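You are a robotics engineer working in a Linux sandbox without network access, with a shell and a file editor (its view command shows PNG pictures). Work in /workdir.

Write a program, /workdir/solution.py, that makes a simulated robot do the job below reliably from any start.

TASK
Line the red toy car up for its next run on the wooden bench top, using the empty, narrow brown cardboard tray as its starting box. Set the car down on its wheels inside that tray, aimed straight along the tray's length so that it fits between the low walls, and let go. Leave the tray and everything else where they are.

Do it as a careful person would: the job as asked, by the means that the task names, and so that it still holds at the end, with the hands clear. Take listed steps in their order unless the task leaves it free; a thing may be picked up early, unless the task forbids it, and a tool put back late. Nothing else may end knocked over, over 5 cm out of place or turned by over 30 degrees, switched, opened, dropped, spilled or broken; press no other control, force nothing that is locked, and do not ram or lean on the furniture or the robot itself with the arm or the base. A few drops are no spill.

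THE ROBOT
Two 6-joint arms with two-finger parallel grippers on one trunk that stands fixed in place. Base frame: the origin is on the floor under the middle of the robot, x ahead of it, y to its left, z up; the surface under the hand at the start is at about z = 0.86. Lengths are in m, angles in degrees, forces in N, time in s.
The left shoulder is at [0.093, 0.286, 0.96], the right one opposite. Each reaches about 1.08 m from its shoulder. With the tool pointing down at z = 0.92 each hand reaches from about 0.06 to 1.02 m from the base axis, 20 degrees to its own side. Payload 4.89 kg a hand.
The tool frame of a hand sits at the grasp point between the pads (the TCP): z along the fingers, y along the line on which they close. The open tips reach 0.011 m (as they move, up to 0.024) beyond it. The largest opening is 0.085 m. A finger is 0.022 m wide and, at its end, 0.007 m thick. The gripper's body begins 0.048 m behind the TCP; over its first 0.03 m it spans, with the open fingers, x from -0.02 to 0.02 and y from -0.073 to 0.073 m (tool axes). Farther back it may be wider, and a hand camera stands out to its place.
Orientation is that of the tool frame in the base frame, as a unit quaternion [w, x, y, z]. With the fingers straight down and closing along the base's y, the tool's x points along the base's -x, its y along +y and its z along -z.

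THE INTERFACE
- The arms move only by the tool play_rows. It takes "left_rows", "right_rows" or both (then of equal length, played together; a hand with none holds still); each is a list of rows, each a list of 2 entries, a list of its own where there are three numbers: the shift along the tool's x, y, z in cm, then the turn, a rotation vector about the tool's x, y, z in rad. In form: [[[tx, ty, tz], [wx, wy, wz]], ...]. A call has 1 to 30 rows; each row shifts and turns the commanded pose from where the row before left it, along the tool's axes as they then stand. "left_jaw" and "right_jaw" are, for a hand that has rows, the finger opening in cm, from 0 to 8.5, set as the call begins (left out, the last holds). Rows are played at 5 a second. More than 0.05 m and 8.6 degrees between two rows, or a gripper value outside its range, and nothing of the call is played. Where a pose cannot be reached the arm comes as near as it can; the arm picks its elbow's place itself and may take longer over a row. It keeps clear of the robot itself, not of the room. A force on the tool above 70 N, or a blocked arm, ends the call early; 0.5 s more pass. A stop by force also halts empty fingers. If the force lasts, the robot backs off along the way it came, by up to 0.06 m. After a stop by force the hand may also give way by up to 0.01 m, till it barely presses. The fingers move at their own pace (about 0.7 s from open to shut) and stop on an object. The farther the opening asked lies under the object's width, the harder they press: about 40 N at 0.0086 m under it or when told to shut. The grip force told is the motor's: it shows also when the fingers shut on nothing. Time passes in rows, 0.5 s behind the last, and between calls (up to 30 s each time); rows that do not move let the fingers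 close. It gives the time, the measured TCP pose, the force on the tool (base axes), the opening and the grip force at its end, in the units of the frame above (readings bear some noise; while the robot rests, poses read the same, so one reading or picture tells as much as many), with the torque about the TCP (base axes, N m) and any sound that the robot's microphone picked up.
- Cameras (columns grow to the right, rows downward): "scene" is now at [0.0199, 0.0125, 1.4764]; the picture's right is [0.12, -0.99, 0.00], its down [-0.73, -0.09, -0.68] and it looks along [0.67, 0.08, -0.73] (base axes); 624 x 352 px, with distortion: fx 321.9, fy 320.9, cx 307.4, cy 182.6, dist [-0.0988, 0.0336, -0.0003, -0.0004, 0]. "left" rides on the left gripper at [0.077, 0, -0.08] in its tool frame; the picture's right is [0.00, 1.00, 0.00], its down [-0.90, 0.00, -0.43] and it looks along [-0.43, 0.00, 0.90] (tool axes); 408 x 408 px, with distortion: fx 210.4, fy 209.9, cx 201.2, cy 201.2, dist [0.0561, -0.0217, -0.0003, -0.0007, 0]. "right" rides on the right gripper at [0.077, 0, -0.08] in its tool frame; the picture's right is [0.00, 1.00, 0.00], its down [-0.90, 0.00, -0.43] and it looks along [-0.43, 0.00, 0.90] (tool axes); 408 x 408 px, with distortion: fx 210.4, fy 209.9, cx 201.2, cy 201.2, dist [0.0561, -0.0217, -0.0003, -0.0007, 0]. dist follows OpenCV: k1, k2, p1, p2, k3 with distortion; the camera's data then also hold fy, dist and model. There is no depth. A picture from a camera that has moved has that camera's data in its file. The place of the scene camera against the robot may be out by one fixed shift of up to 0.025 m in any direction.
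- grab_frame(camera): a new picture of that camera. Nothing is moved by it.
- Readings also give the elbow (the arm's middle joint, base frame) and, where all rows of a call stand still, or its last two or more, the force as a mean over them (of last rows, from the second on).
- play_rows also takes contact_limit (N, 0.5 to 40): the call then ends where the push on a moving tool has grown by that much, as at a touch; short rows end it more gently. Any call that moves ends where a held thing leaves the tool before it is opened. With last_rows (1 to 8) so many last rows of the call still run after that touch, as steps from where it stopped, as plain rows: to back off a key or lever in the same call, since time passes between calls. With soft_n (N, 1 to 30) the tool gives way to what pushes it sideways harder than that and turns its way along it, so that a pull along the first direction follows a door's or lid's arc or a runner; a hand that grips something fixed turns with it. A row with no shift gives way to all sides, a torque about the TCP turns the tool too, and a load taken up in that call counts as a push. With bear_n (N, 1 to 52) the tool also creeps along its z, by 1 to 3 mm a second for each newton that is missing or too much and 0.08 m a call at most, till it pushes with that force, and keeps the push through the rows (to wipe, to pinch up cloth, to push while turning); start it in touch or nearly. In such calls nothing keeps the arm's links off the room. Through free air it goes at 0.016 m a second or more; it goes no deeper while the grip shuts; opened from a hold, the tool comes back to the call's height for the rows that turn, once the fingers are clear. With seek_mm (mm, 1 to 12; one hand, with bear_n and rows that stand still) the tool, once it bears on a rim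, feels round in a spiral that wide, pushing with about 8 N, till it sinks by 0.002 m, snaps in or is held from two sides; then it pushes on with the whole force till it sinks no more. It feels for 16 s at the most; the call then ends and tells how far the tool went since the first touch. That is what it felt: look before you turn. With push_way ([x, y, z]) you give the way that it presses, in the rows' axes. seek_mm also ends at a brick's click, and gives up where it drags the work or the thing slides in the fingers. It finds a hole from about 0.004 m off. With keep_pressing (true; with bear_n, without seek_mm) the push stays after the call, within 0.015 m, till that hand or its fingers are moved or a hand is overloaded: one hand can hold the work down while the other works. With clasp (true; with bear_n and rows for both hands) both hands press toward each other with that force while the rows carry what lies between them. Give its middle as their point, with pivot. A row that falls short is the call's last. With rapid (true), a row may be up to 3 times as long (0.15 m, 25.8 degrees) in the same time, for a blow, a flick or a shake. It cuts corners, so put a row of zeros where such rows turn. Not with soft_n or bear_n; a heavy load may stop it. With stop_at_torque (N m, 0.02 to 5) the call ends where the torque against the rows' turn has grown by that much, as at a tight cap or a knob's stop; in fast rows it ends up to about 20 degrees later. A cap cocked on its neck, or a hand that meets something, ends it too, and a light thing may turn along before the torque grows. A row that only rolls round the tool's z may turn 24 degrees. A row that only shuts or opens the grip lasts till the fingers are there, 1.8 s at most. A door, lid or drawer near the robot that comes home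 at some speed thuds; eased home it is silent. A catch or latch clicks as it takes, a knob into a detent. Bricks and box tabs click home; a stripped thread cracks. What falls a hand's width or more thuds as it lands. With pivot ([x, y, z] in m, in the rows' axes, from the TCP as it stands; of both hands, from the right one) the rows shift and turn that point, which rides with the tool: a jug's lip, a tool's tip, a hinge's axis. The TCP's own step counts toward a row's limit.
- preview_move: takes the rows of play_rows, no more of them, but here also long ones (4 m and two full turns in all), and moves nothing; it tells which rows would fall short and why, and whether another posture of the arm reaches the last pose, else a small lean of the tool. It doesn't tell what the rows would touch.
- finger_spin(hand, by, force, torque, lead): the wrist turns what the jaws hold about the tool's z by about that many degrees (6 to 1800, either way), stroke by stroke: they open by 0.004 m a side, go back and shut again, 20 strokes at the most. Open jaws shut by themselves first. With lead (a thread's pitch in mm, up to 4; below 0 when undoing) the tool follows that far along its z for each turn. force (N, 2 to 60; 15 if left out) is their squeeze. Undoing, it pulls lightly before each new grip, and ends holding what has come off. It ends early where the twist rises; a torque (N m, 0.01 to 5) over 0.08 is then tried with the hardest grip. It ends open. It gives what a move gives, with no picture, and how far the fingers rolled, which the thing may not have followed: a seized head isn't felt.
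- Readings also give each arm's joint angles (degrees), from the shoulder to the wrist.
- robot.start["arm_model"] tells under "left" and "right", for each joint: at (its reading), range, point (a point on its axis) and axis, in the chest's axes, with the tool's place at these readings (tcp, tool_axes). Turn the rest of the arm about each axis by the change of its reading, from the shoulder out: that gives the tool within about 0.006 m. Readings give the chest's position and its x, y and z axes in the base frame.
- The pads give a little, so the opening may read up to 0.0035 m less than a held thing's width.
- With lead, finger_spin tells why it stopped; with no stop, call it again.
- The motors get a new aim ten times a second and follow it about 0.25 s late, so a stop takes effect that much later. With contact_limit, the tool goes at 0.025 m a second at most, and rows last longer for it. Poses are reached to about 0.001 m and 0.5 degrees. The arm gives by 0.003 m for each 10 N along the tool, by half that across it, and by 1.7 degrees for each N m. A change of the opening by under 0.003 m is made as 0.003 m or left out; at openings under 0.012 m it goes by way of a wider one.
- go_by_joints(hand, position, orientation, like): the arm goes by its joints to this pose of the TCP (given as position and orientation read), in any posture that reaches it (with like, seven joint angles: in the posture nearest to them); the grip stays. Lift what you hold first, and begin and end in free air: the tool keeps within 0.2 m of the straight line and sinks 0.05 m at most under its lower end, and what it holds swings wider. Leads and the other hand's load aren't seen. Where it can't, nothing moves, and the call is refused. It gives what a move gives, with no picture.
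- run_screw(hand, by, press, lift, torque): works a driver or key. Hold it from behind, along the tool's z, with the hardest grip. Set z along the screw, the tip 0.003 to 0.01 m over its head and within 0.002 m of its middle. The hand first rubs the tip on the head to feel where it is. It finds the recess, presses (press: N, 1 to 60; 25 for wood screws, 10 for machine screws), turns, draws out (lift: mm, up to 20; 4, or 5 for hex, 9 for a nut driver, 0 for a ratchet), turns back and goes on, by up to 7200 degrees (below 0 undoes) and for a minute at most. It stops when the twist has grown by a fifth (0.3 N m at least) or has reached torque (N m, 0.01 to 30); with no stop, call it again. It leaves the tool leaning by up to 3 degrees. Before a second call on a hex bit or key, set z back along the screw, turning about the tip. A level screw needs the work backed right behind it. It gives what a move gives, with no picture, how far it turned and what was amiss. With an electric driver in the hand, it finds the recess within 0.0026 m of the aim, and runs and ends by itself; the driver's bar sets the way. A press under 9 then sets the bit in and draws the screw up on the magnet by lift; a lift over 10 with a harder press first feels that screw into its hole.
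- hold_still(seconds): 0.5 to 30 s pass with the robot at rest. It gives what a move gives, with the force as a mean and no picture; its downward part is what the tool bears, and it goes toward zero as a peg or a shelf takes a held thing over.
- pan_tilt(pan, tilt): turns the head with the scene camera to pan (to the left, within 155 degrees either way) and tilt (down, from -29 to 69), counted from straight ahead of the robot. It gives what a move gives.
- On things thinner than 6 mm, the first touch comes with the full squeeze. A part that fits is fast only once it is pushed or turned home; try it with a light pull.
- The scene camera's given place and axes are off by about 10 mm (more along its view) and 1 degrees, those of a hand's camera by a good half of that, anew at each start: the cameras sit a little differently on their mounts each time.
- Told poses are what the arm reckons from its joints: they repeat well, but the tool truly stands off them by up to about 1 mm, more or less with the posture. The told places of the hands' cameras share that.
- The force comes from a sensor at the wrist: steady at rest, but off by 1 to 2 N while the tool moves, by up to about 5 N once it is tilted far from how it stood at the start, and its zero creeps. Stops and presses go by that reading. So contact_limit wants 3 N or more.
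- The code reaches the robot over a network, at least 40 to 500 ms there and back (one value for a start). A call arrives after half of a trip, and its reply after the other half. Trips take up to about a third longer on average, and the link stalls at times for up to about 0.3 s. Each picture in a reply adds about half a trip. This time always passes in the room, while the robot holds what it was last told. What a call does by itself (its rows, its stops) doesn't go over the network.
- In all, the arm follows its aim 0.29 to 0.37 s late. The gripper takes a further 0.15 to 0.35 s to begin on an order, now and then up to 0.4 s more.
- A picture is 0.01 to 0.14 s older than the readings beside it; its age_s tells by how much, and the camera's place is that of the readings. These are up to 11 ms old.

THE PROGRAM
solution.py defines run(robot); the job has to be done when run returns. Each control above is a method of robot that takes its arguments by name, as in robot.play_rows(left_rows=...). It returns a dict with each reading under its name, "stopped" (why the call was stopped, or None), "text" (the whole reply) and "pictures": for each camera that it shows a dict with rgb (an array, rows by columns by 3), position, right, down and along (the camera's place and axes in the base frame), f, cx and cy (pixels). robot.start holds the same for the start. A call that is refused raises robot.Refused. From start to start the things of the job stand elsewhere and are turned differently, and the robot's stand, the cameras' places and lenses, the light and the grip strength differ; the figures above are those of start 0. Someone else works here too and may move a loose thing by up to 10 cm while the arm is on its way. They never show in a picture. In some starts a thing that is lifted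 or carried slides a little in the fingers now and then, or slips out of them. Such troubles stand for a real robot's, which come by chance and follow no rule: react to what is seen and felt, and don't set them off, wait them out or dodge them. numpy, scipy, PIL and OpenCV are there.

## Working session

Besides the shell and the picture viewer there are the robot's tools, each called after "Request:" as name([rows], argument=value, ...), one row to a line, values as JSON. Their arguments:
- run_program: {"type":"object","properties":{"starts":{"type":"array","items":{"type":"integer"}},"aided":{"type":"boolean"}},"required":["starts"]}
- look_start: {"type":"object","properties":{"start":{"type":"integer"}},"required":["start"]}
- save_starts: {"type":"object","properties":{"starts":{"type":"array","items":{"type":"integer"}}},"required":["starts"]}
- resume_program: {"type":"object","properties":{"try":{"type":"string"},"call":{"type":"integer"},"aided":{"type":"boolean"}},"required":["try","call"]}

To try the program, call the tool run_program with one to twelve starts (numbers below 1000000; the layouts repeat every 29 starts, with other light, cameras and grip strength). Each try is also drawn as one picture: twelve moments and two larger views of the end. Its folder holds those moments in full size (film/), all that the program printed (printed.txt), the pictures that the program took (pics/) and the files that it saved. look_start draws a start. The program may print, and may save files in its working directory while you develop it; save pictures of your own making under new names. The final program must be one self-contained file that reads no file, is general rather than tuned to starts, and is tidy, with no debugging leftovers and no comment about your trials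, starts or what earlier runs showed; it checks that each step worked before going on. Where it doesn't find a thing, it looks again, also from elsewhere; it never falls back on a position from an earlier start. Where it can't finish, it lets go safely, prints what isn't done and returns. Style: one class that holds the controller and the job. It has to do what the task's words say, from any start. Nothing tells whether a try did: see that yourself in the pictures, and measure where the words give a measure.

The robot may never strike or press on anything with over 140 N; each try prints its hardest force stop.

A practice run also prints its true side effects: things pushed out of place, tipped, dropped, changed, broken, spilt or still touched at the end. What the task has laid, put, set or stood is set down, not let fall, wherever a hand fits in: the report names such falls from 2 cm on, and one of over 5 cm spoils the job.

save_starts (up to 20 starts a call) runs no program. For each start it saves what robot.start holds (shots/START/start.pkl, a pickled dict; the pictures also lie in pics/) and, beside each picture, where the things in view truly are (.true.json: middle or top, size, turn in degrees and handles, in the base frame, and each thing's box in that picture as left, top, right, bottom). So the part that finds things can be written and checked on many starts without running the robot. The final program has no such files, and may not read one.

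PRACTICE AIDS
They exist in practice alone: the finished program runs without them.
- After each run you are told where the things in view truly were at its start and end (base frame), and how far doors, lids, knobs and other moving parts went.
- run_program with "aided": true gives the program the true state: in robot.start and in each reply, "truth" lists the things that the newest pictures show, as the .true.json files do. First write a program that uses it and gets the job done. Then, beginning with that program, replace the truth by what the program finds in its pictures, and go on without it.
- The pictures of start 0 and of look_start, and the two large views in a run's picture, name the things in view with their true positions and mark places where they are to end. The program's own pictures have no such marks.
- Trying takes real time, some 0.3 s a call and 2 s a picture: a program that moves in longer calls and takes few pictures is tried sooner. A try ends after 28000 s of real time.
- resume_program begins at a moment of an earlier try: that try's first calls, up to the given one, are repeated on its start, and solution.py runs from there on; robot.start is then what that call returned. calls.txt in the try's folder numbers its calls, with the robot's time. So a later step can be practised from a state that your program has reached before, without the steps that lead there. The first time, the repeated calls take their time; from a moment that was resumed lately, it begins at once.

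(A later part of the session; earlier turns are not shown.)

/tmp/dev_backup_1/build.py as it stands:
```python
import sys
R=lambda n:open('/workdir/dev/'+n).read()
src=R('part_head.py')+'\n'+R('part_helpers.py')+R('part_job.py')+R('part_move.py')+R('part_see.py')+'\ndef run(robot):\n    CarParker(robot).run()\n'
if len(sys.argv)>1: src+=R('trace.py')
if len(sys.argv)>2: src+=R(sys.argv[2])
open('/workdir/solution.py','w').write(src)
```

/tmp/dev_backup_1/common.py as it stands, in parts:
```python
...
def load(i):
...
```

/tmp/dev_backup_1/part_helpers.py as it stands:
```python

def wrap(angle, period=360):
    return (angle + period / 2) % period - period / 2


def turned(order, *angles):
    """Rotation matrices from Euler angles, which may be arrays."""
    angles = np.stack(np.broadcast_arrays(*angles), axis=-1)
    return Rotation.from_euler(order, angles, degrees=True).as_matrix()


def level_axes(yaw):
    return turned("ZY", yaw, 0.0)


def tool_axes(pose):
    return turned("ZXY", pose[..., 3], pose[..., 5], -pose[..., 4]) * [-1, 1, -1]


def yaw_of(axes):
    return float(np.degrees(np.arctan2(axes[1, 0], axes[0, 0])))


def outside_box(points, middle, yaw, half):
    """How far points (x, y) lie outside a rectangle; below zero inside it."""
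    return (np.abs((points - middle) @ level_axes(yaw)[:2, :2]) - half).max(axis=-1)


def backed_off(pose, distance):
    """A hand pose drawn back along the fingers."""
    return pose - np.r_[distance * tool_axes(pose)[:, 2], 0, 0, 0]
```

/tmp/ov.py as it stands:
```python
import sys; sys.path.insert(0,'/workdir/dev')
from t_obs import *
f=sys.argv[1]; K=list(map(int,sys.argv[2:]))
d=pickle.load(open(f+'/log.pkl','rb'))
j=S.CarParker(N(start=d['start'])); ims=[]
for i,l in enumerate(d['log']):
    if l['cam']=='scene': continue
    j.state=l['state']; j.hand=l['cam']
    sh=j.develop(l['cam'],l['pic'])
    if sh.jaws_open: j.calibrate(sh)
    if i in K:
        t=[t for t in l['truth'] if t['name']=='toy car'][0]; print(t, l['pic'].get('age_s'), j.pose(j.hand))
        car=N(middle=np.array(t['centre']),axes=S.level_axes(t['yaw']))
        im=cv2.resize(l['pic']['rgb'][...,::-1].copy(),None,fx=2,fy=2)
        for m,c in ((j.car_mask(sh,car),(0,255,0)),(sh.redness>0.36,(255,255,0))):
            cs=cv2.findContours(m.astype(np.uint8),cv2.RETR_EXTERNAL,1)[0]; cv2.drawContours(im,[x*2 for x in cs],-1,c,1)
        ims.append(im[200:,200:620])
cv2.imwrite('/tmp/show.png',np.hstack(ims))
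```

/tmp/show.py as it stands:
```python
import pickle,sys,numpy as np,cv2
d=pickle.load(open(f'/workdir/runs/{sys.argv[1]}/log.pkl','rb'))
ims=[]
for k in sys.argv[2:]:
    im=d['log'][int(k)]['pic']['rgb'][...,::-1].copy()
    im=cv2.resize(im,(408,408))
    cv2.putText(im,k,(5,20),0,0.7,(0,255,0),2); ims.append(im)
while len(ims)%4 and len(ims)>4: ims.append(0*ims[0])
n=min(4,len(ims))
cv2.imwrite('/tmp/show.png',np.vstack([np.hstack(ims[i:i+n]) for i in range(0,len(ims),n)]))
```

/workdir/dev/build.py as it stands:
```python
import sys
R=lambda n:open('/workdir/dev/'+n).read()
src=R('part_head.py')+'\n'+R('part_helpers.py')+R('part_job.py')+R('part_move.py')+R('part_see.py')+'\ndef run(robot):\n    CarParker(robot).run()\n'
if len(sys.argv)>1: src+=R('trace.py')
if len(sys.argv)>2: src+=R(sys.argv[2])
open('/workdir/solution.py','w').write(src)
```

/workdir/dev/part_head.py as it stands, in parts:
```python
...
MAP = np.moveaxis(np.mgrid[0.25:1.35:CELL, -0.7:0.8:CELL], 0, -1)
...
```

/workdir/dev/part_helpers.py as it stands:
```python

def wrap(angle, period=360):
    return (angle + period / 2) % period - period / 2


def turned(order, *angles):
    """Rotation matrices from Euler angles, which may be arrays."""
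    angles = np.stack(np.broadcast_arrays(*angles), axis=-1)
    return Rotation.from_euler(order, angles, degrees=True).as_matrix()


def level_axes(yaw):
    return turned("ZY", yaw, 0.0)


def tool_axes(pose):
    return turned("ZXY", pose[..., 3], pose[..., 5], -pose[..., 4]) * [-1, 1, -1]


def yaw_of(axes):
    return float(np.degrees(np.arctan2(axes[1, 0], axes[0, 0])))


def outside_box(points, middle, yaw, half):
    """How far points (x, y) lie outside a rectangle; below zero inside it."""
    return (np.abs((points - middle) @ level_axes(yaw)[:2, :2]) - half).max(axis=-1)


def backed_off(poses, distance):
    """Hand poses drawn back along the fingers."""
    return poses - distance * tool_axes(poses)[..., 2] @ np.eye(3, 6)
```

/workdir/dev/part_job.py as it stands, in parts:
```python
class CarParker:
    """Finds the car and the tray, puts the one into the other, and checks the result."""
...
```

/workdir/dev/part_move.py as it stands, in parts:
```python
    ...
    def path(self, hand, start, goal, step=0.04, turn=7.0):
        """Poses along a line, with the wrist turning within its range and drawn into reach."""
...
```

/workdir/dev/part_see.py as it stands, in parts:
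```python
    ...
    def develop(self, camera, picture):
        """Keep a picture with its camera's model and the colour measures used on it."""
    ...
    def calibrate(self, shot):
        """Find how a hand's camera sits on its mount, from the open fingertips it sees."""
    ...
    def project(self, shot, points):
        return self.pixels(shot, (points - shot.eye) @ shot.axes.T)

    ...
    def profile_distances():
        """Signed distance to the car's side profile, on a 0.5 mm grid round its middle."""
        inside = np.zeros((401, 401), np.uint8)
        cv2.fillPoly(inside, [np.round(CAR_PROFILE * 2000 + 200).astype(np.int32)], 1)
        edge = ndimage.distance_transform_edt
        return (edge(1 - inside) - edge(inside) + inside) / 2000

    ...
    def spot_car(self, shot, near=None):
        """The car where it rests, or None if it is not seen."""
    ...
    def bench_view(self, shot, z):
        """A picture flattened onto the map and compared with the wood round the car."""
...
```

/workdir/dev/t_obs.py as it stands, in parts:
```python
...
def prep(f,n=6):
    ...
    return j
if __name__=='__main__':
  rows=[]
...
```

```bash
cd /workdir/dev && grep -vE "^ +pic|refit_car|sight_car" ../runs/014_start59/trace.txt | cut -c1-135 | head -120
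```

```text
   6.1 spot_car() car[0.8454 0.0086 0.891 ] yaw 59.1 tilt 0.0 cost 21 ov 0.69
  10.6 spot_car() car[0.8512 0.0096 0.891 ] yaw 68.2 tilt 0.0 cost 20 ov 0.82
  10.6 plan_grip() plan left cost 6 [ 0.851  0.01   0.906 68.209  0.     0.   ] -> 140
  17.8 spot_car() None
  17.8 fit_tray(0.12, 60) tray[  0.705   0.184 132.75 ] sc 0.995 merit 0.86 seen 1.00 clear 0.86
  17.8 plan_grip() plan left cost -10 [ 0.851  0.01   0.906 68.209  0.     0.   ] -> 133
  22.3 spot_car() car[0.8508 0.0136 0.891 ] yaw 70.6 tilt 0.0 cost 39 ov 0.80
  22.3 plan_grip() plan right cost 410 [  0.848   0.005   0.909 250.587 -25.      0.   ] -> 133
  33.2 spot_car() car[0.8468 0.0138 0.891 ] yaw -108.9 tilt 0.0 cost 9 ov 0.84
  33.2 plan_grip() plan right cost 395 [   0.844    0.005    0.909 -108.854  -25.       0.   ] -> 133
  36.9 spot_car() car[0.8479 0.0161 0.8913] yaw 72.2 tilt 0.0 cost 47 ov 0.82
  48.1 fit_tray(0.012, 3) tray[  0.705    0.1854 133.    ] sc 0.990 merit 0.87 seen 1.00 clear 0.87
SHIFT TRAY
  51.7 carry_aside() None
  56.5 STOP stopped in row 18 (right hand): the force on the tool changed by as much as was asked; the
  56.5 touch_down() None
  61.6 let_go() None
  68.6 spot_car() car[ 0.7913 -0.0246  0.891 ] yaw 58.6 tilt 0.0 cost 23 ov 0.66
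  72.9 spot_car() car[ 0.7914 -0.0216  0.891 ] yaw 70.8 tilt 0.0 cost 28 ov 0.81
  72.9 plan_grip() plan left cost 261 [  0.789  -0.03    0.909 250.822 -25.      0.   ] -> 312
  82.7 spot_car() None
  82.7 fit_tray(0.12, 60) tray[  0.7042   0.1834 132.8345] sc 1.010 merit 0.77 seen 0.87 clear 0.88
  82.7 plan_grip() plan left cost 391 [  0.793  -0.018   0.908  70.822 -10.      0.   ] -> 313
  87.4 spot_car() car[ 0.7917 -0.0222  0.8924] yaw 75.5 tilt 0.0 cost 83 ov 0.53
  87.4 fit_tray(0.12, 60) tray[  0.7053   0.1811 133.0845] sc 0.990 merit 0.89 seen 1.00 clear 0.89
  87.4 spot_car() car[ 0.7917 -0.0222  0.8924] yaw 75.5 tilt 0.0 cost 83 ov 0.53
  87.4 fit_tray(0.03, 9) tray[  0.7053   0.1811 133.0845] sc 0.990 merit 0.89 seen 1.00 clear 0.89
  87.4 is_parked() False
  87.4 plan_grip() plan left cost 396 [ 0.792 -0.02   0.907 70.822 -5.     0.   ] -> 313
  95.9 spot_car() car[ 0.7916 -0.0206  0.891 ] yaw 71.4 tilt 0.0 cost 41 ov 0.79
  95.9 plan_grip() plan left cost 405 [  0.793  -0.017   0.908  71.426 -10.      0.   ] -> 313
  99.4 spot_car() car[ 0.7896 -0.0207  0.891 ] yaw 70.0 tilt 0.0 cost 61 ov 0.79
 110.6 fit_tray(0.012, 3) tray[  0.705    0.1809 133.3345] sc 0.990 merit 0.89 seen 1.00 clear 0.89
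 122.2 fit_tray(0.012, 3) tray[  0.7028   0.1849 133.0845] sc 0.980 merit 0.27 seen 0.34 clear 0.82
 122.2 fit_tray(0.13, 45) tray[  0.7028   0.1849 133.0845] sc 0.980 merit 0.27 seen 0.34 clear 0.82
 122.2 tray_has_moved() False
 126.4 fit_tray(0.012, 3) tray[  0.7032   0.1841 132.8345] sc 0.965 merit 0.21 seen 0.24 clear 0.88
 126.4 fit_tray(0.13, 45) tray[  0.7042   0.1829 133.0845] sc 0.980 merit 0.21 seen 0.24 clear 0.90
 126.4 tray_has_moved() False
 132.4 STOP stopped in row 14 (left hand): the force on the tool changed by as much as was asked; the 
 132.4 touch_down() None
 132.4 fit_tray(0.012, 3) tray[  0.7052   0.183  133.5845] sc 0.990 merit 0.31 seen 0.43 clear 0.73
 132.4 fit_tray(0.13, 45) tray[  0.705    0.1825 133.3345] sc 0.990 merit 0.31 seen 0.42 clear 0.75
 132.4 tray_has_moved() False
 139.1 let_go() None
 140.5 spot_car() car[0.7091 0.1762 0.9058] yaw -47.9 tilt 23.0 cost 57 ov 0.78
 140.5 fit_tray(0.03, 9) tray[  0.7055   0.1808 133.3345] sc 0.990 merit 0.51 seen 0.56 clear 0.91
 140.5 is_parked() False
 148.2 spot_car() car[0.7091 0.1795 0.891 ] yaw 138.2 tilt 0.0 cost 27 ov 0.67
 152.0 spot_car() car[0.7082 0.1783 0.9015] yaw -46.0 tilt 0.0 cost 33 ov 0.89
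 152.0 plan_grip() plan left cost 561 [  0.719   0.168   0.918 -45.968 -45.      0.   ] -> 313
 156.3 spot_car() car[0.7104 0.1741 0.9212] yaw 131.9 tilt 0.0 cost 123 ov 0.70
 156.3 fit_tray(0.12, 60) tray[  0.7052   0.1806 133.0845] sc 0.990 merit 0.41 seen 0.47 clear 0.87
 156.3 plan_grip() plan left cost 541 [  0.719   0.168   0.918 -45.968 -45.      0.   ] -> 313
 160.8 spot_car() car[0.7079 0.1792 0.9015] yaw -46.4 tilt 0.0 cost 110 ov 0.83
 160.8 fit_tray(0.12, 60) tray[  0.7053   0.1811 133.3345] sc 0.990 merit 0.47 seen 0.52 clear 0.90
 160.8 plan_grip() plan left cost 550 [  0.719   0.168   0.918 -45.968 -45.      0.   ] -> 313
 165.3 spot_car() car[0.7076 0.18   0.8989] yaw -46.8 tilt 0.0 cost 56 ov 0.87
 165.3 fit_tray(0.12, 60) tray[  0.7053   0.1811 133.0845] sc 0.990 merit 0.46 seen 0.51 clear 0.89
 165.3 plan_grip() plan left cost 534 [  0.711   0.172   0.919 114.032  20.      0.   ] -> 320
 176.5 spot_car() car[0.7355 0.1618 0.8958] yaw -49.7 tilt 0.0 cost 48 ov 0.66
 176.5 fit_tray(0.12, 60) tray[  1.0568   0.344  134.    ] sc 1.035 merit 0.27 seen 0.99 clear 0.27
 176.5 plan_grip() plan left cost 411 [  0.712   0.172   0.919 124.032  20.      0.   ] -> 115
 182.8 spot_car() car[0.7058 0.1754 0.9012] yaw -44.7 tilt 0.0 cost 66 ov 0.76
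 182.8 fit_tray(0.12, 60) tray[  0.7058   0.1843 133.25  ] sc 1.015 merit 0.41 seen 0.46 clear 0.89
 182.8 plan_grip() plan left cost 550 [  0.712   0.172   0.919 124.032  20.      0.   ] -> 133
 187.7 spot_car() car[0.7111 0.1749 0.9114] yaw 132.3 tilt 0.0 cost 91 ov 0.81
 187.7 fit_tray(0.12, 60) tray[  0.7058   0.1843 132.75  ] sc 1.015 merit 0.38 seen 0.46 clear 0.84
 187.7 plan_grip() plan left cost 554 [  0.712   0.172   0.919 124.032  20.      0.   ] -> 133
 192.6 spot_car() car[0.7099 0.179  0.9011] yaw -46.8 tilt 0.0 cost 67 ov 0.88
 192.6 fit_tray(0.12, 60) tray[  0.7061   0.184  132.5   ] sc 1.005 merit 0.39 seen 0.49 clear 0.80
 202.4 plan_grip() plan left cost 532 [  0.712   0.17    0.919 114.032  25.      0.   ] -> 320
 211.0 spot_car() None
 211.0 fit_tray(0.12, 60) tray[  1.0568   0.3438 133.75  ] sc 1.040 merit 0.26 seen 0.98 clear 0.27
 211.0 plan_grip() plan left cost 393 [  0.712   0.172   0.919 124.032  20.      0.   ] -> 120
 216.6 spot_car() car[0.708  0.1802 0.9   ] yaw -48.5 tilt 0.0 cost 55 ov 0.79
 216.6 fit_tray(0.12, 60) tray[  0.7063   0.1834 133.25  ] sc 1.000 merit 0.49 seen 0.51 clear 0.96
 216.6 plan_grip() plan left cost 562 [  0.719   0.168   0.918 -45.968 -45.      0.   ] -> 313
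 226.0 spot_car() car[0.699  0.1854 0.898 ] yaw -48.0 tilt 0.0 cost 55 ov 0.84
 226.0 fit_tray(0.12, 60) tray[  0.7031   0.1837 133.5   ] sc 0.985 merit 0.20 seen 0.28 clear 0.74
 226.0 plan_grip() plan left cost 561 [  0.713   0.173   0.919 134.032  20.      0.   ] -> 134
 230.6 spot_car() car[0.7005 0.1843 0.8989] yaw -47.8 tilt 0.0 cost 52 ov 0.87
 230.6 fit_tray(0.12, 60) tray[  0.7034   0.1835 133.25  ] sc 0.985 merit 0.26 seen 0.31 clear 0.84
 234.0 plan_grip() plan left cost 481 [  0.719   0.168   0.918 -45.968 -45.      0.   ] -> 290
 243.0 spot_car() car[0.7074 0.1794 0.8998] yaw -47.8 tilt 0.0 cost 56 ov 0.78
 243.0 fit_tray(0.12, 60) tray[  0.7061   0.1833 133.25  ] sc 1.000 merit 0.49 seen 0.51 clear 0.96
 243.0 plan_grip() plan left cost 559 [  0.719   0.168   0.918 -45.968 -45.      0.   ] -> 313
 252.0 spot_car() car[0.7004 0.1856 0.8975] yaw -47.5 tilt 0.0 cost 51 ov 0.86
 252.0 fit_tray(0.12, 60) tray[  0.7036   0.1842 133.5   ] sc 0.985 merit 0.20 seen 0.27 clear 0.74
 252.0 plan_grip() plan left cost 565 [  0.713   0.173   0.919 134.032  20.      0.   ] -> 134
 261.7 spot_car() car[0.712  0.1779 0.9099] yaw 133.5 tilt 0.0 cost 58 ov 0.84
 261.7 fit_tray(0.12, 60) tray[  0.7056   0.1844 132.5   ] sc 1.015 merit 0.36 seen 0.41 clear 0.88
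 261.7 plan_grip() plan left cost 536 [  0.712   0.172   0.919 124.032  20.      0.   ] -> 75
 268.0 spot_car() car[0.7109 0.1801 0.8981] yaw -48.4 tilt 0.0 cost 40 ov 0.86
 268.0 fit_tray(0.12, 60) tray[ 0.7735  0.282  44.5   ] sc 0.950 merit 0.22 seen 0.81 clear 0.27
 271.2 plan_grip() plan left cost 500 [  0.71    0.17    0.919 104.032  25.      0.   ] -> 305
 277.9 spot_car() None
 277.9 fit_tray(0.12, 60) tray[  1.0583   0.3447 133.5   ] sc 1.040 merit 0.25 seen 0.93 clear 0.28
 287.2 spot_car() car[0.7102 0.1799 0.891 ] yaw 142.4 tilt 0.0 cost 27 ov 0.69
 291.2 spot_car() car[0.7082 0.1782 0.903 ] yaw -46.1 tilt 0.0 cost 40 ov 0.89
 291.2 plan_grip() plan left cost 528 [  0.711   0.172   0.92  113.939  20.      0.   ] -> 320
 300.4 spot_car() car[0.7353 0.1626 0.896 ] yaw -50.5 tilt 0.0 cost 49 ov 0.63
 300.4 fit_tray(0.12, 60) tray[  1.0568   0.3438 134.    ] sc 1.035 merit 0.28 seen 0.98 clear 0.29
 300.4 plan_grip() plan left cost 429 [  0.711   0.176   0.92  -46.061 -10.      0.   ] -> 134
 305.7 spot_car() None
 305.7 fit_tray(0.12, 60) tray[  1.0785   0.3259 135.    ] sc 1.030 merit 0.29 seen 1.00 clear 0.29
 305.7 spot_car() None
 305.7 is_parked() False
 305.7 plan_grip() plan left cost 312 [  0.713   0.173   0.92  133.939  20.      0.   ] -> 135
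 311.4 spot_car() car[0.7113 0.1799 0.9034] yaw -46.3 tilt 0.0 cost 38 ov 0.89
 311.4 plan_grip() plan left cost 303 [  0.716   0.175   0.921 133.707  20.      0.   ] -> 135
 315.0 spot_car() car[0.7122 0.1714 0.9151] yaw 134.3 tilt 0.0 cost 103 ov 0.76
 315.0 plan_grip() plan left cost 250 [  0.721   0.163   0.933 314.279 -35.      0.   ] -> 135
 324.3 spot_car() car[0.7074 0.1796 0.8952] yaw -46.8 tilt 0.0 cost 24 ov 0.86
 324.3 plan_grip() plan left cost 289 [  0.712   0.174   0.913 133.208  20.      0.   ] -> 135
 333.2 spot_car() car[0.7134 0.1782 0.9103] yaw 132.8 tilt 0.0 cost 46 ov 0.86
 333.2 plan_grip() plan left cost 264 [  0.719   0.172   0.928 132.777  25.      0.   ] -> 135
 337.5 spot_car() car[0.7116 0.1778 0.9004] yaw -47.2 tilt 0.0 cost 46 ov 0.87
 348.8 STOP stopped in row 4 (left hand): the held thing left the tool; the commanded pose is now the 
 352.8 let_go() None
```

View /workdir/runs/014_start59/film.png

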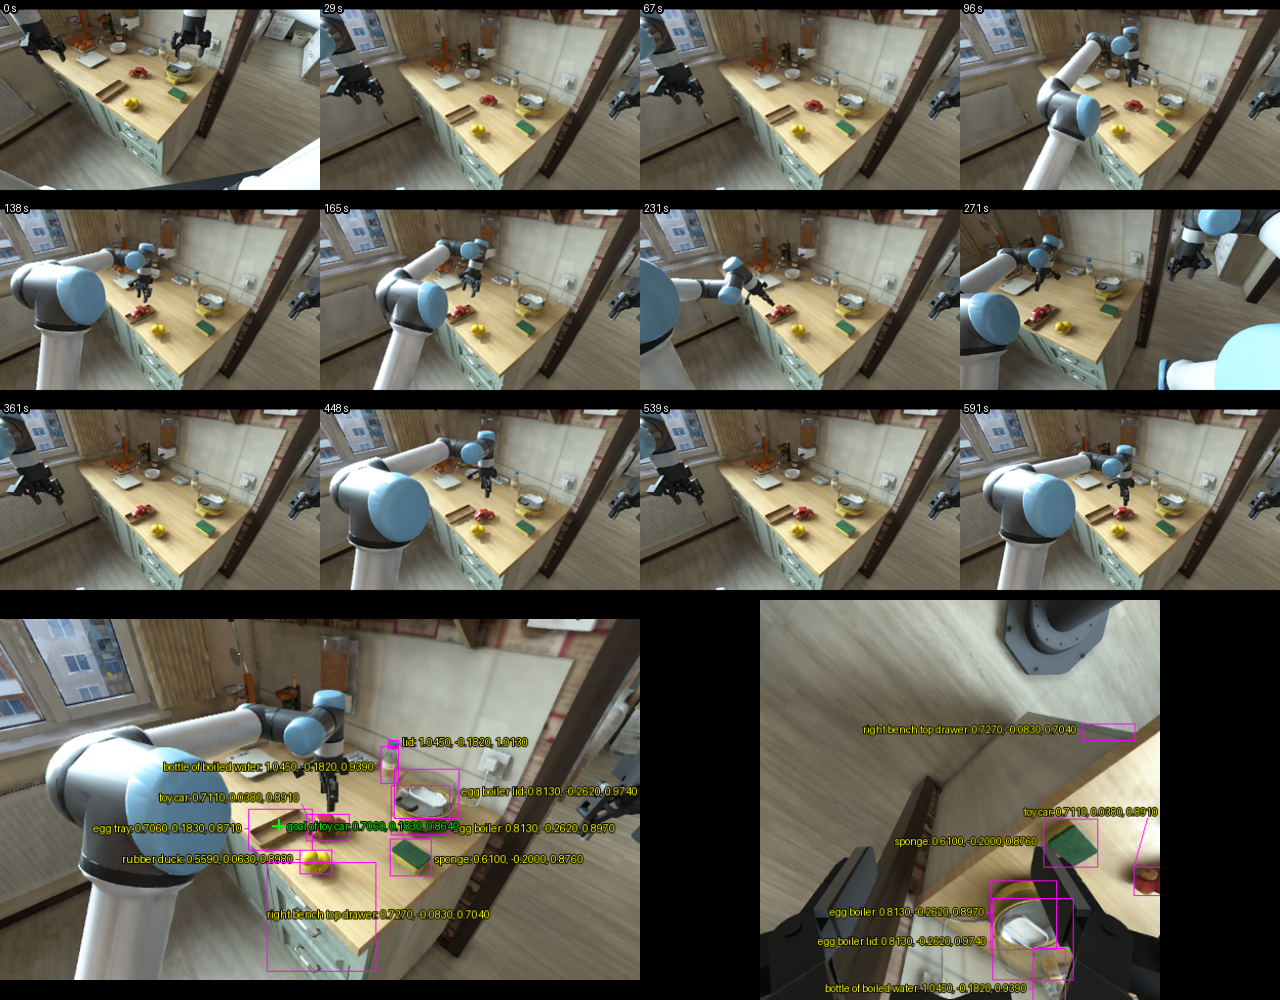

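```bash
cd /workdir/dev && grep -B1 -E "^ +(140.5|152.0|156.3|160.8|22.3) spot_car" ../runs/014_start59/trace.txt | cut -c1-135; python3 - <<'E'
import re
tr=open('/workdir/runs/014_start59/trace.txt').read()
print([m for m in re.findall(r'pic (\d+) \w+ .*\n +([\d.]+) spot_car',tr)][:16])
E
```

```text
       pic 3 left TRUE toy car [0.847, 0.014, 0.891] 72.0 0 TRUE egg tray [0.706, 0.182, 0.864] 134.0 
  22.3 spot_car() car[0.8508 0.0136 0.891 ] yaw 70.6 tilt 0.0 cost 39 ov 0.80
--
       pic 25 left TRUE toy car [0.707, 0.181, 0.895] -46.0 0 TRUE egg tray [0.706, 0.182, 0.864] 134.0 
 140.5 spot_car() car[0.7091 0.1762 0.9058] yaw -47.9 tilt 23.0 cost 57 ov 0.78
--
       pic 27 left TRUE toy car [0.707, 0.181, 0.895] -46.0 0 TRUE egg tray [0.706, 0.182, 0.864] 134.0 
 152.0 spot_car() car[0.7082 0.1783 0.9015] yaw -46.0 tilt 0.0 cost 33 ov 0.89
--
       pic 28 left TRUE toy car [0.707, 0.181, 0.895] -46.0 0 TRUE egg tray [0.706, 0.182, 0.864] 134.0 
 156.3 spot_car() car[0.7104 0.1741 0.9212] yaw 131.9 tilt 0.0 cost 123 ov 0.70
--
       pic 29 left TRUE toy car [0.707, 0.181, 0.895] -46.0 0 TRUE egg tray [0.706, 0.182, 0.864] 134.0 
 160.8 spot_car() car[0.7079 0.1792 0.9015] yaw -46.4 tilt 0.0 cost 110 ov 0.83
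[('0', '6.1'), ('1', '10.6'), ('2', '17.8'), ('3', '22.3'), ('4', '33.2'), ('5', '36.9'), ('9', '68.6'), ('10', '72.9'), ('11', '82.7'), ('12', '87.4'), ('13', '95.9'), ('14', '99.4'), ('25', '140.5'), ('26', '148.2'), ('27', '152.0'), ('28', '156.3')]
```

```bash
cd /workdir/dev && python3 /tmp/show.py 014_start59 1 2 3 25 27 28 29 32 && cp /tmp/show.png /tmp/show1.png && sed -i 's/im\[200:,200:620\]/im[100:600,200:620]/' /tmp/ov.py && python3 /tmp/ov.py ../runs/014_start59 25 27 28 29 >/dev/null
```

```text
(no output)
```

View /tmp/show1.png

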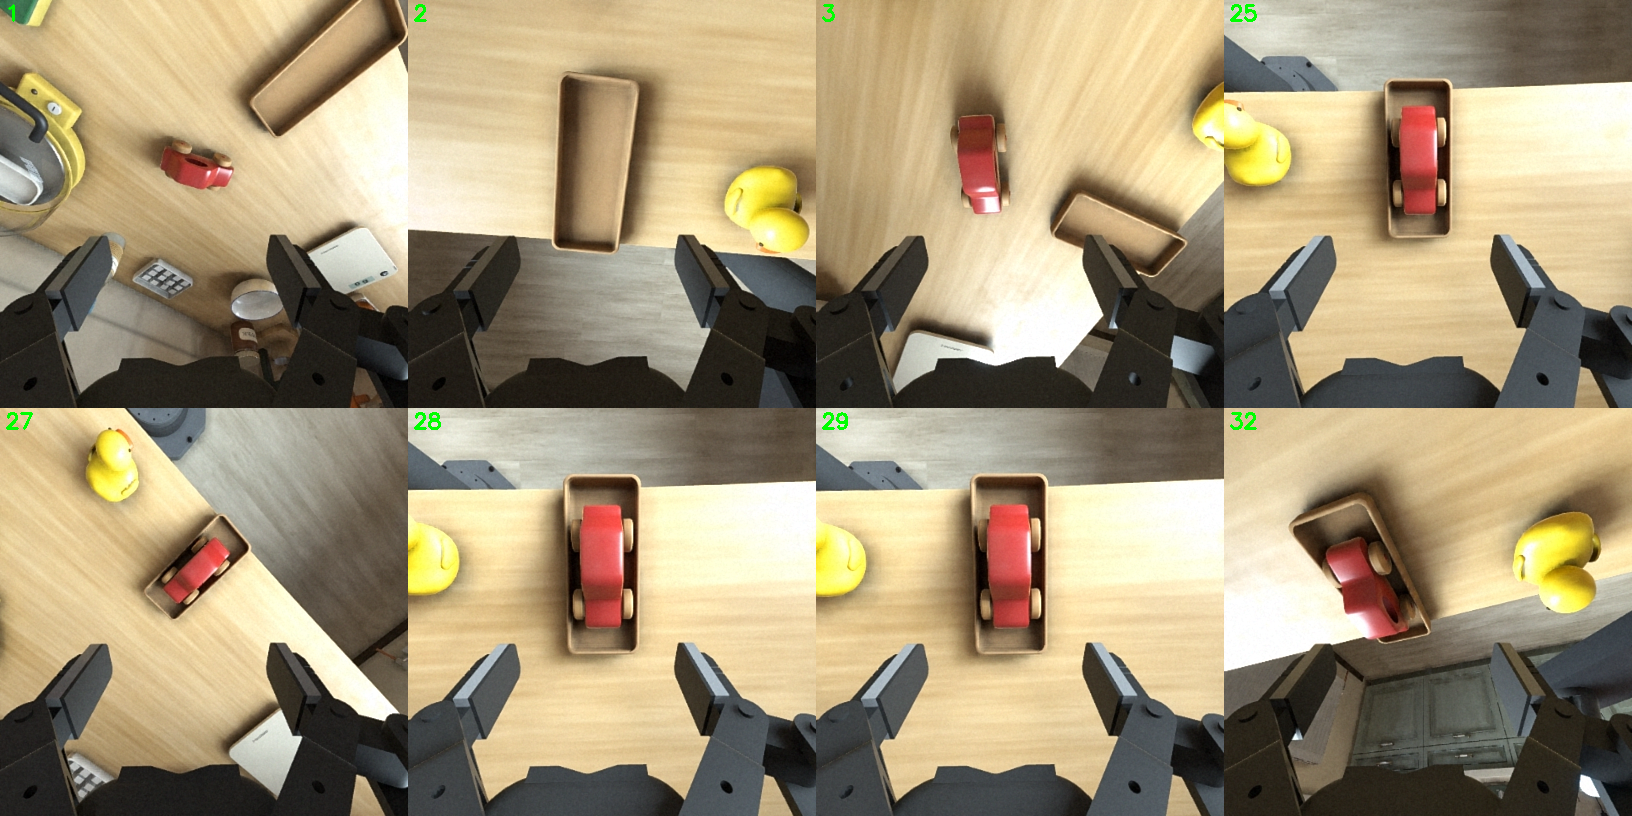

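View /tmp/show.png

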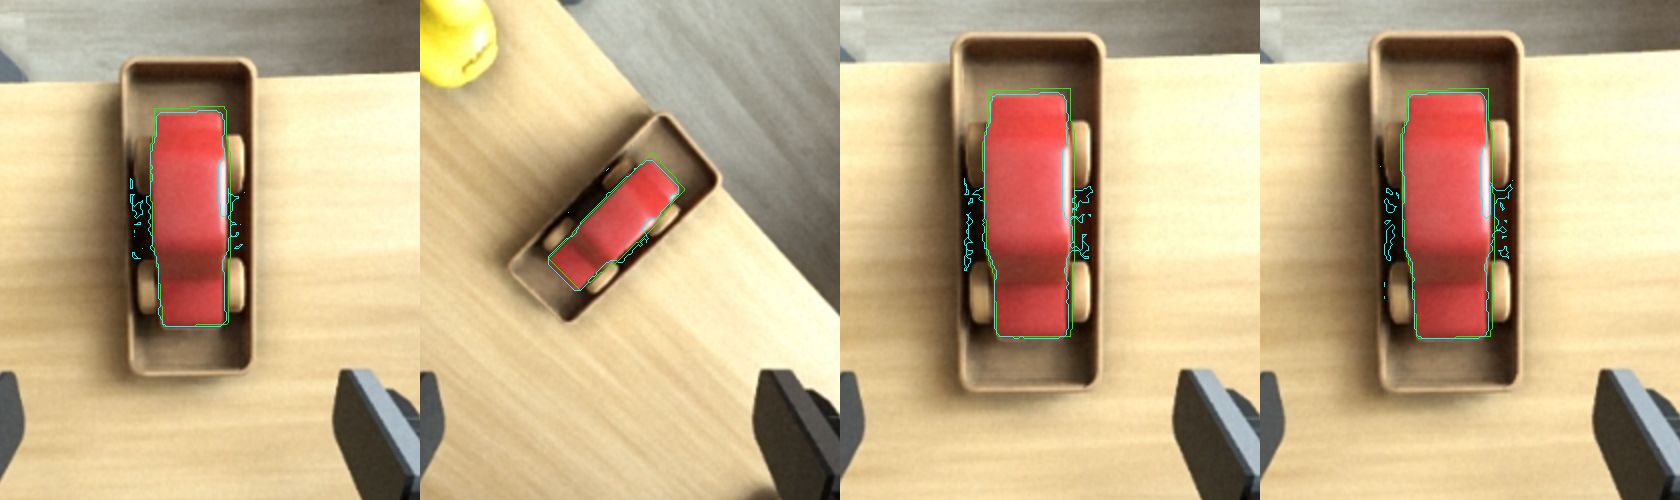

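```bash
cd /workdir/dev && cat > /tmp/mapdbg.py <<'E'
import sys; sys.path.insert(0,'/workdir/dev')
from t_obs import *
rows=[]
for f in sys.argv[1:]:
    j=prep(f,4); row=[]
    for sh in j.shots:
        if sh.jaws_open and sh.eye[2]>1.03:
            v=j.bench_view(sh,0.86)
            uv=j.project(sh,np.dstack([S.MAP,np.full(S.MAP.shape[:2],0.86)])); im=cv2.remap(sh.rgb[...,::-1].copy(),uv,None,1)
            c=np.zeros_like(im); c[v.seen]=(0,0,200); c[v.wood]=(90,140,190); c[v.glare]=255
            row.append(np.vstack([im[::-1,::-1],c[::-1,::-1]]))
    while len(row)<5: row.append(0*row[0])
    rows.append(np.hstack(row))
cv2.imwrite('/tmp/show.png',np.vstack(rows))
E
python3 /tmp/mapdbg.py ../runs/014_start59 ../runs/011_start50
```

```text
(no output)
```

View /tmp/show.png

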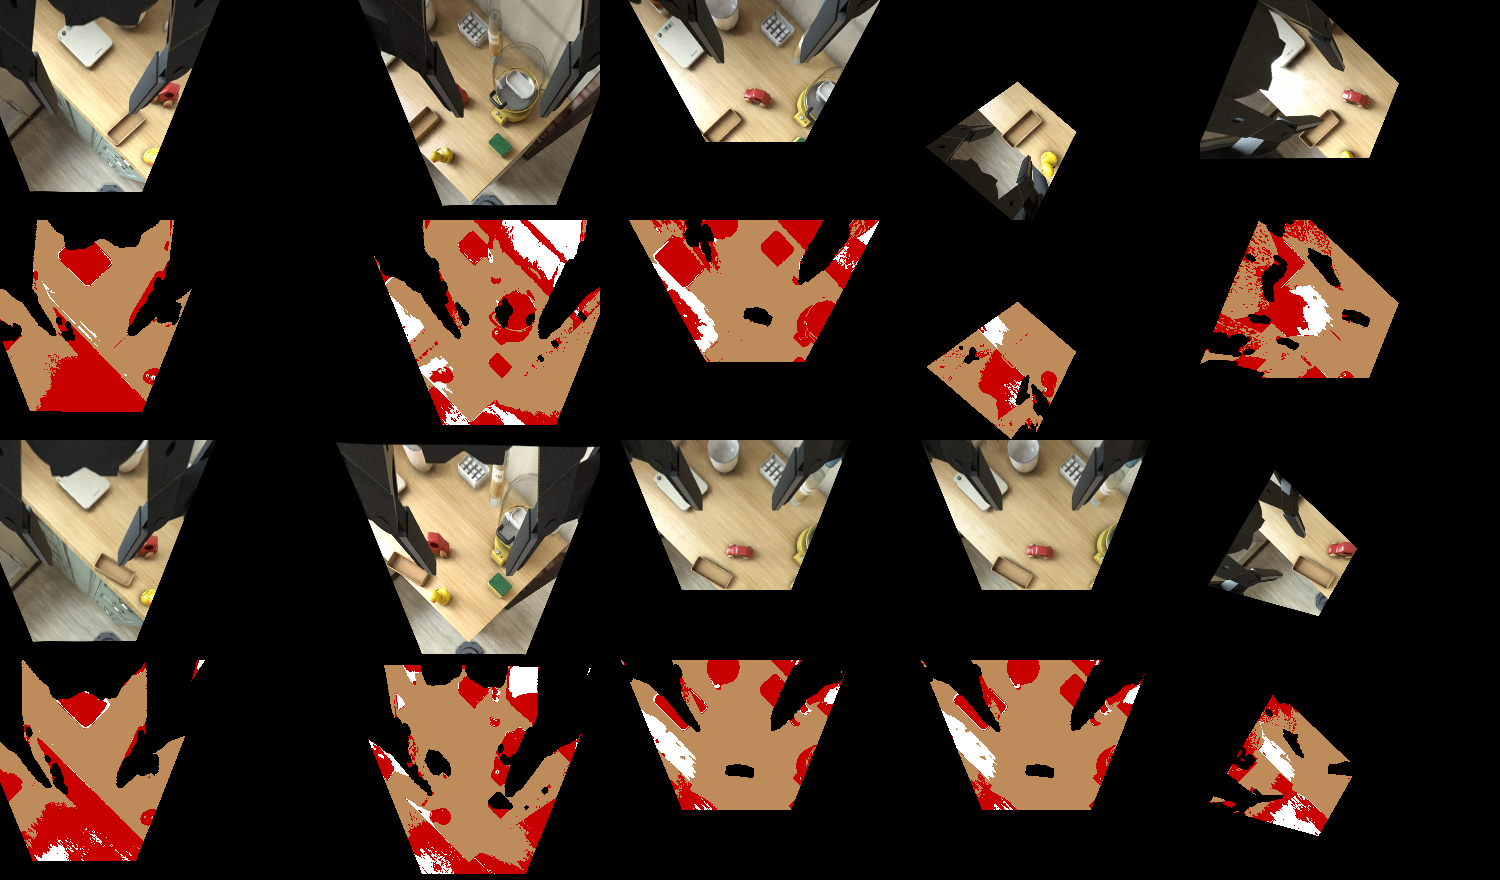

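```bash
cd /workdir/dev && python3 build.py && cat > mk_data.py <<'E'
from t_obs import *
import os
out=[]
for f in sorted(glob.glob('../runs/01[0-9]_start*')+glob.glob('../runs/009_start*')):
    if not os.path.exists(f+'/log.pkl'): continue
    d=pickle.load(open(f+'/log.pkl','rb'))
    j=S.CarParker(N(start=d['start'])); last={}
    for i,l in enumerate(d['log']):
        if not l['truth']: continue
        j.state=l['state']
        if l['cam']!='scene' and j.state[l['cam']+'_finger_gap']<0.084: continue
        sh=j.develop(l['cam'],l['pic'])
        if sh.jaws_open and sum(s.camera==sh.camera for s in j.shots)<9: j.calibrate(sh)
        T={t['name']:t for t in l['truth'] if 'centre' in t}
        out.append(dict(run=f[8:],i=i,cam=l['cam'],pic=l['pic'],state=l['state'],mount=j.mounts[l['cam']].copy(),T=T,last=i==len(d['log'])-1))
pickle.dump(out,open('/tmp/open.pkl','wb')); print(len(out))
E
export OMP_NUM_THREADS=1 OPENBLAS_NUM_THREADS=1; time python3 mk_data.py
```

```text
636
real	1m33.165s
user	1m24.374s
sys	0m10.971s
```

```bash
cd /workdir/dev && cat > t_spot.py <<'E'
from t_obs import *
np.set_printoptions(precision=1,suppress=True)
D=pickle.load(open('/tmp/open.pkl','rb'))
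j=S.CarParker.__new__(S.CarParker); j.profile=j.profile_distances(); j.mounts={}
def shot_of(x):
    j.state=x['state']; j.shots=[]; j.mounts[x['cam']]=x['mount']; j.hand=x['cam']
    return j.develop(x['cam'],x['pic'])
def at_tray(x):
    T=x['T']; return 'egg tray' in T and np.linalg.norm(np.subtract(T['toy car']['centre'],T['egg tray']['centre'])[:2])<0.08
if __name__=='__main__':
  exec(sys.argv[1])
  R={0:[],1:[]}
  for x in D:
    if x['cam']=='scene' or 'toy car' not in x['T']: continue
    t=x['T']['toy car']; c=np.array(t['centre']); sh=shot_of(x)
    uv=j.project(sh,c+np.array([[.06,0,0],[-.06,0,0]])@S.level_axes(t['yaw']).T)
    if uv.min()<15 or uv[:,0].max()>393 or uv[:,1].max()>300 or np.linalg.norm(c-sh.eye)<0.15: continue
    k=int(at_tray(x))
    if not k and x['i']%2==0: continue
    if 'mod' in globals(): mod(sh,x)
    car=j.spot_car(sh,c)
    if car is None: R[k].append([99]*6); print(x['run'],x['i'],'none'); continue
    e=(car.middle-c)*1000; tilt=np.degrees(np.arccos(min(1,car.axes[2,2])))
    r=[np.linalg.norm(e[:2]),e[2],abs(S.wrap(S.yaw_of(car.axes)-t['yaw'],180)),abs(tilt-t['tilt']),car.cost,abs(S.wrap(S.yaw_of(car.axes)-t['yaw']))>90]
    R[k].append(r)
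    if r[0]>10 or abs(r[1])>6 or r[2]>5 or r[3]>10: print(k,x['run'],x['i'],np.array(r,float),'true tilt',t['tilt'],'ov %.2f'%car.overlap)
  for k in R:
    A=np.array(R[k],float); print('tray' if k else 'bench',len(A),'xy',np.percentile(A[:,0],[50,95]),'z',np.percentile(A[:,1],[5,50,95]),'yaw',np.percentile(A[:,2],[50,95]),'cost',np.percentile(A[:,4],[50,90,99]),'flips',A[:,5].sum())
E
cat > /tmp/m1.py <<'E'
def red_blobs(shot):
    red = (shot.redness > 0.36)
    labels, count = ndimage.label(cv2.dilate(red.astype(np.uint8), np.ones((5, 5))))
    labels *= red
    strong = np.bincount(labels[shot.redness > 0.55], minlength=count + 1)
    blobs=[labels == k for k in np.argsort(-strong)[:8] if k and strong[k] >= 12]
    return [b & (shot.light > np.percentile(shot.light[b],60) - DK) for b in blobs]
j.red_blobs=red_blobs
E
export OMP_NUM_THREADS=1 OPENBLAS_NUM_THREADS=1; python3 t_spot.py "pass" > /tmp/o.txt & time python3 t_spot.py "DK=0.9;exec(open('/tmp/m1.py').read())"; wait; echo BASE; cat /tmp/o.txt
```

```text
009_start34 9 none
1 010_start44 12 [ 5.  -1.8  7.5 20.  78.3  0. ] true tilt 20 ov 0.85
1 010_start44 16 [ 5.4  1.2  0.2 13.  21.2  0. ] true tilt 13 ov 0.89
1 010_start44 17 [ 1.6 -6.7  0.6 13.  16.4  1. ] true tilt 13 ov 0.78
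1 010_start44 18 [ 1.8 -4.4  0.4 13.  56.4  0. ] true tilt 13 ov 0.74
1 010_start45 10 [ 2.4  4.8  0.3 12.  40.2  0. ] true tilt 12 ov 0.86
1 010_start45 11 [ 1.3  7.7  0.8 12.  36.6  0. ] true tilt 12 ov 0.89
1 010_start48 10 [ 4.8 -1.2  2.9 11.  62.8  1. ] true tilt 11 ov 0.71
1 010_start48 11 [ 0.2 -9.   3.1 11.  68.1  1. ] true tilt 11 ov 0.72
1 010_start48 12 [ 3.1 -1.9  0.3 11.  80.3  0. ] true tilt 11 ov 0.68
1 014_start62 18 [ 5.7  2.   0.8 12.  25.7  0. ] true tilt 12 ov 0.88
1 014_start62 20 [ 4.2  1.5  2.9 12.  27.8  0. ] true tilt 12 ov 0.90
1 014_start62 21 [ 3.7 -0.3  3.7 12.  30.4  0. ] true tilt 12 ov 0.91
1 014_start65 18 [1.4 6.2 0.4 0.  8.8 0. ] true tilt 0 ov 0.93
bench 135 xy [2.  4.9] z [0.  0.  0.7] yaw [0.5 2. ] cost [21.  41.3 68.7] flips 102.0
tray 108 xy [1.8 5.4] z [-3.3  2.4  4.9] yaw [0.5 2.9] cost [17.6 40.7 77.6] flips 9.0
BASE
009_start34 9 none
1 009_start38 13 [ 6.   7.8  0.7  0.  61.5  0. ] true tilt 0 ov 0.86
1 010_start44 12 [ 5.  -1.6  7.5 20.  78.3  0. ] true tilt 20 ov 0.85
1 010_start44 16 [ 5.4  1.   0.1 13.  21.7  0. ] true tilt 13 ov 0.89
1 010_start44 17 [ 1.6 -6.7  0.6 13.  16.4  1. ] true tilt 13 ov 0.78
1 010_start44 18 [ 1.8 -4.4  0.4 13.  57.   0. ] true tilt 13 ov 0.74
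1 010_start45 10 [ 2.5  4.8  0.4 12.  42.2  0. ] true tilt 12 ov 0.87
1 010_start45 11 [ 1.3  7.7  0.8 12.  36.6  0. ] true tilt 12 ov 0.89
1 010_start48 10 [ 4.6 -1.7  2.6 11.  63.   1. ] true tilt 11 ov 0.71
1 010_start48 11 [ 0.2 -9.   3.1 11.  68.1  1. ] true tilt 11 ov 0.72
1 010_start48 12 [ 3.1 -1.9  0.3 11.  80.3  0. ] true tilt 11 ov 0.68
1 011_start49 20 [ 8.9  6.9  1.8  0.  50.1  0. ] true tilt 0 ov 0.87
1 011_start51 19 [ 0.4  6.8  0.6  0.  51.3  0. ] true tilt 0 ov 0.89
1 012_start51 31 [ 0.4  6.3  0.8  0.  54.9  0. ] true tilt 0 ov 0.88
1 014_start59 25 [ 3.7 14.6  2.1 21.4 57.1  1. ] true tilt 0 ov 0.77
1 014_start59 27 [ 2.6  6.9  0.1  0.  33.2  0. ] true tilt 0 ov 0.90
1 014_start59 28 [  6.7  25.8   1.9   0.  122.6   1. ] true tilt 0 ov 0.70
1 014_start59 29 [  1.5   6.    0.4   0.  110.2   0. ] true tilt 0 ov 0.84
1 014_start59 33 [ 7.1 17.   1.7  0.  92.   1. ] true tilt 0 ov 0.81
1 014_start59 34 [ 3.6  6.7  0.9  0.  66.9  0. ] true tilt 0 ov 0.88
1 014_start59 43 [ 6.3 15.4  0.7  0.  58.4  1. ] true tilt 0 ov 0.84
1 014_start59 48 [ 2.4  8.2  0.1  0.  39.8  0. ] true tilt 0 ov 0.89
1 014_start59 51 [ 4.1  8.5  0.5  0.  37.7  0. ] true tilt 0 ov 0.89
1 014_start59 52 [ 11.   20.3   0.1   0.  103.6   1. ] true tilt 0 ov 0.75
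1 014_start59 54 [ 6.8 15.7  1.1  0.  47.1  1. ] true tilt 0 ov 0.86
1 014_start59 58 [ 2.8  6.1  0.2  0.  24.8  0. ] true tilt 0 ov 0.90
1 014_start62 18 [ 5.8  2.1  0.8 12.  28.4  0. ] true tilt 12 ov 0.88
1 014_start62 19 [ 4.   2.3  1.1 12.  66.1  0. ] true tilt 12 ov 0.87
1 014_start62 20 [ 4.3  2.3  3.  12.  46.2  0. ] true tilt 12 ov 0.89
1 014_start62 21 [ 3.9  1.4  3.5 12.  48.3  0. ] true tilt 12 ov 0.89
1 014_start65 16 [ 2.1  7.3  0.1 16.6 32.3  1. ] true tilt 0 ov 0.85
1 014_start65 18 [ 1.4  9.4  0.4  0.  42.   0. ] true tilt 0 ov 0.91
1 014_start65 22 [ 2.5  8.8  0.1  0.  50.3  1. ] true tilt 0 ov 0.88
1 014_start65 27 [ 2.4  8.7  0.2  0.  45.   1. ] true tilt 0 ov 0.88
1 014_start65 29 [ 2.6  9.4  0.6  0.  73.5  1. ] true tilt 0 ov 0.86
1 014_start67 24 [  0.5   8.6   0.2   0.  102.    0. ] true tilt 0 ov 0.84
bench 135 xy [1.9 4.6] z [0.  0.  0.9] yaw [0.5 1.8] cost [21.  39.  57.1] flips 102.0
tray 108 xy [2.4 7. ] z [-3.2  3.6 12.8] yaw [0.4 2.6] cost [ 39.   66.3 109.8] flips 17.0
real	0m34.493s
user	0m33.921s
sys	0m0.319s
```

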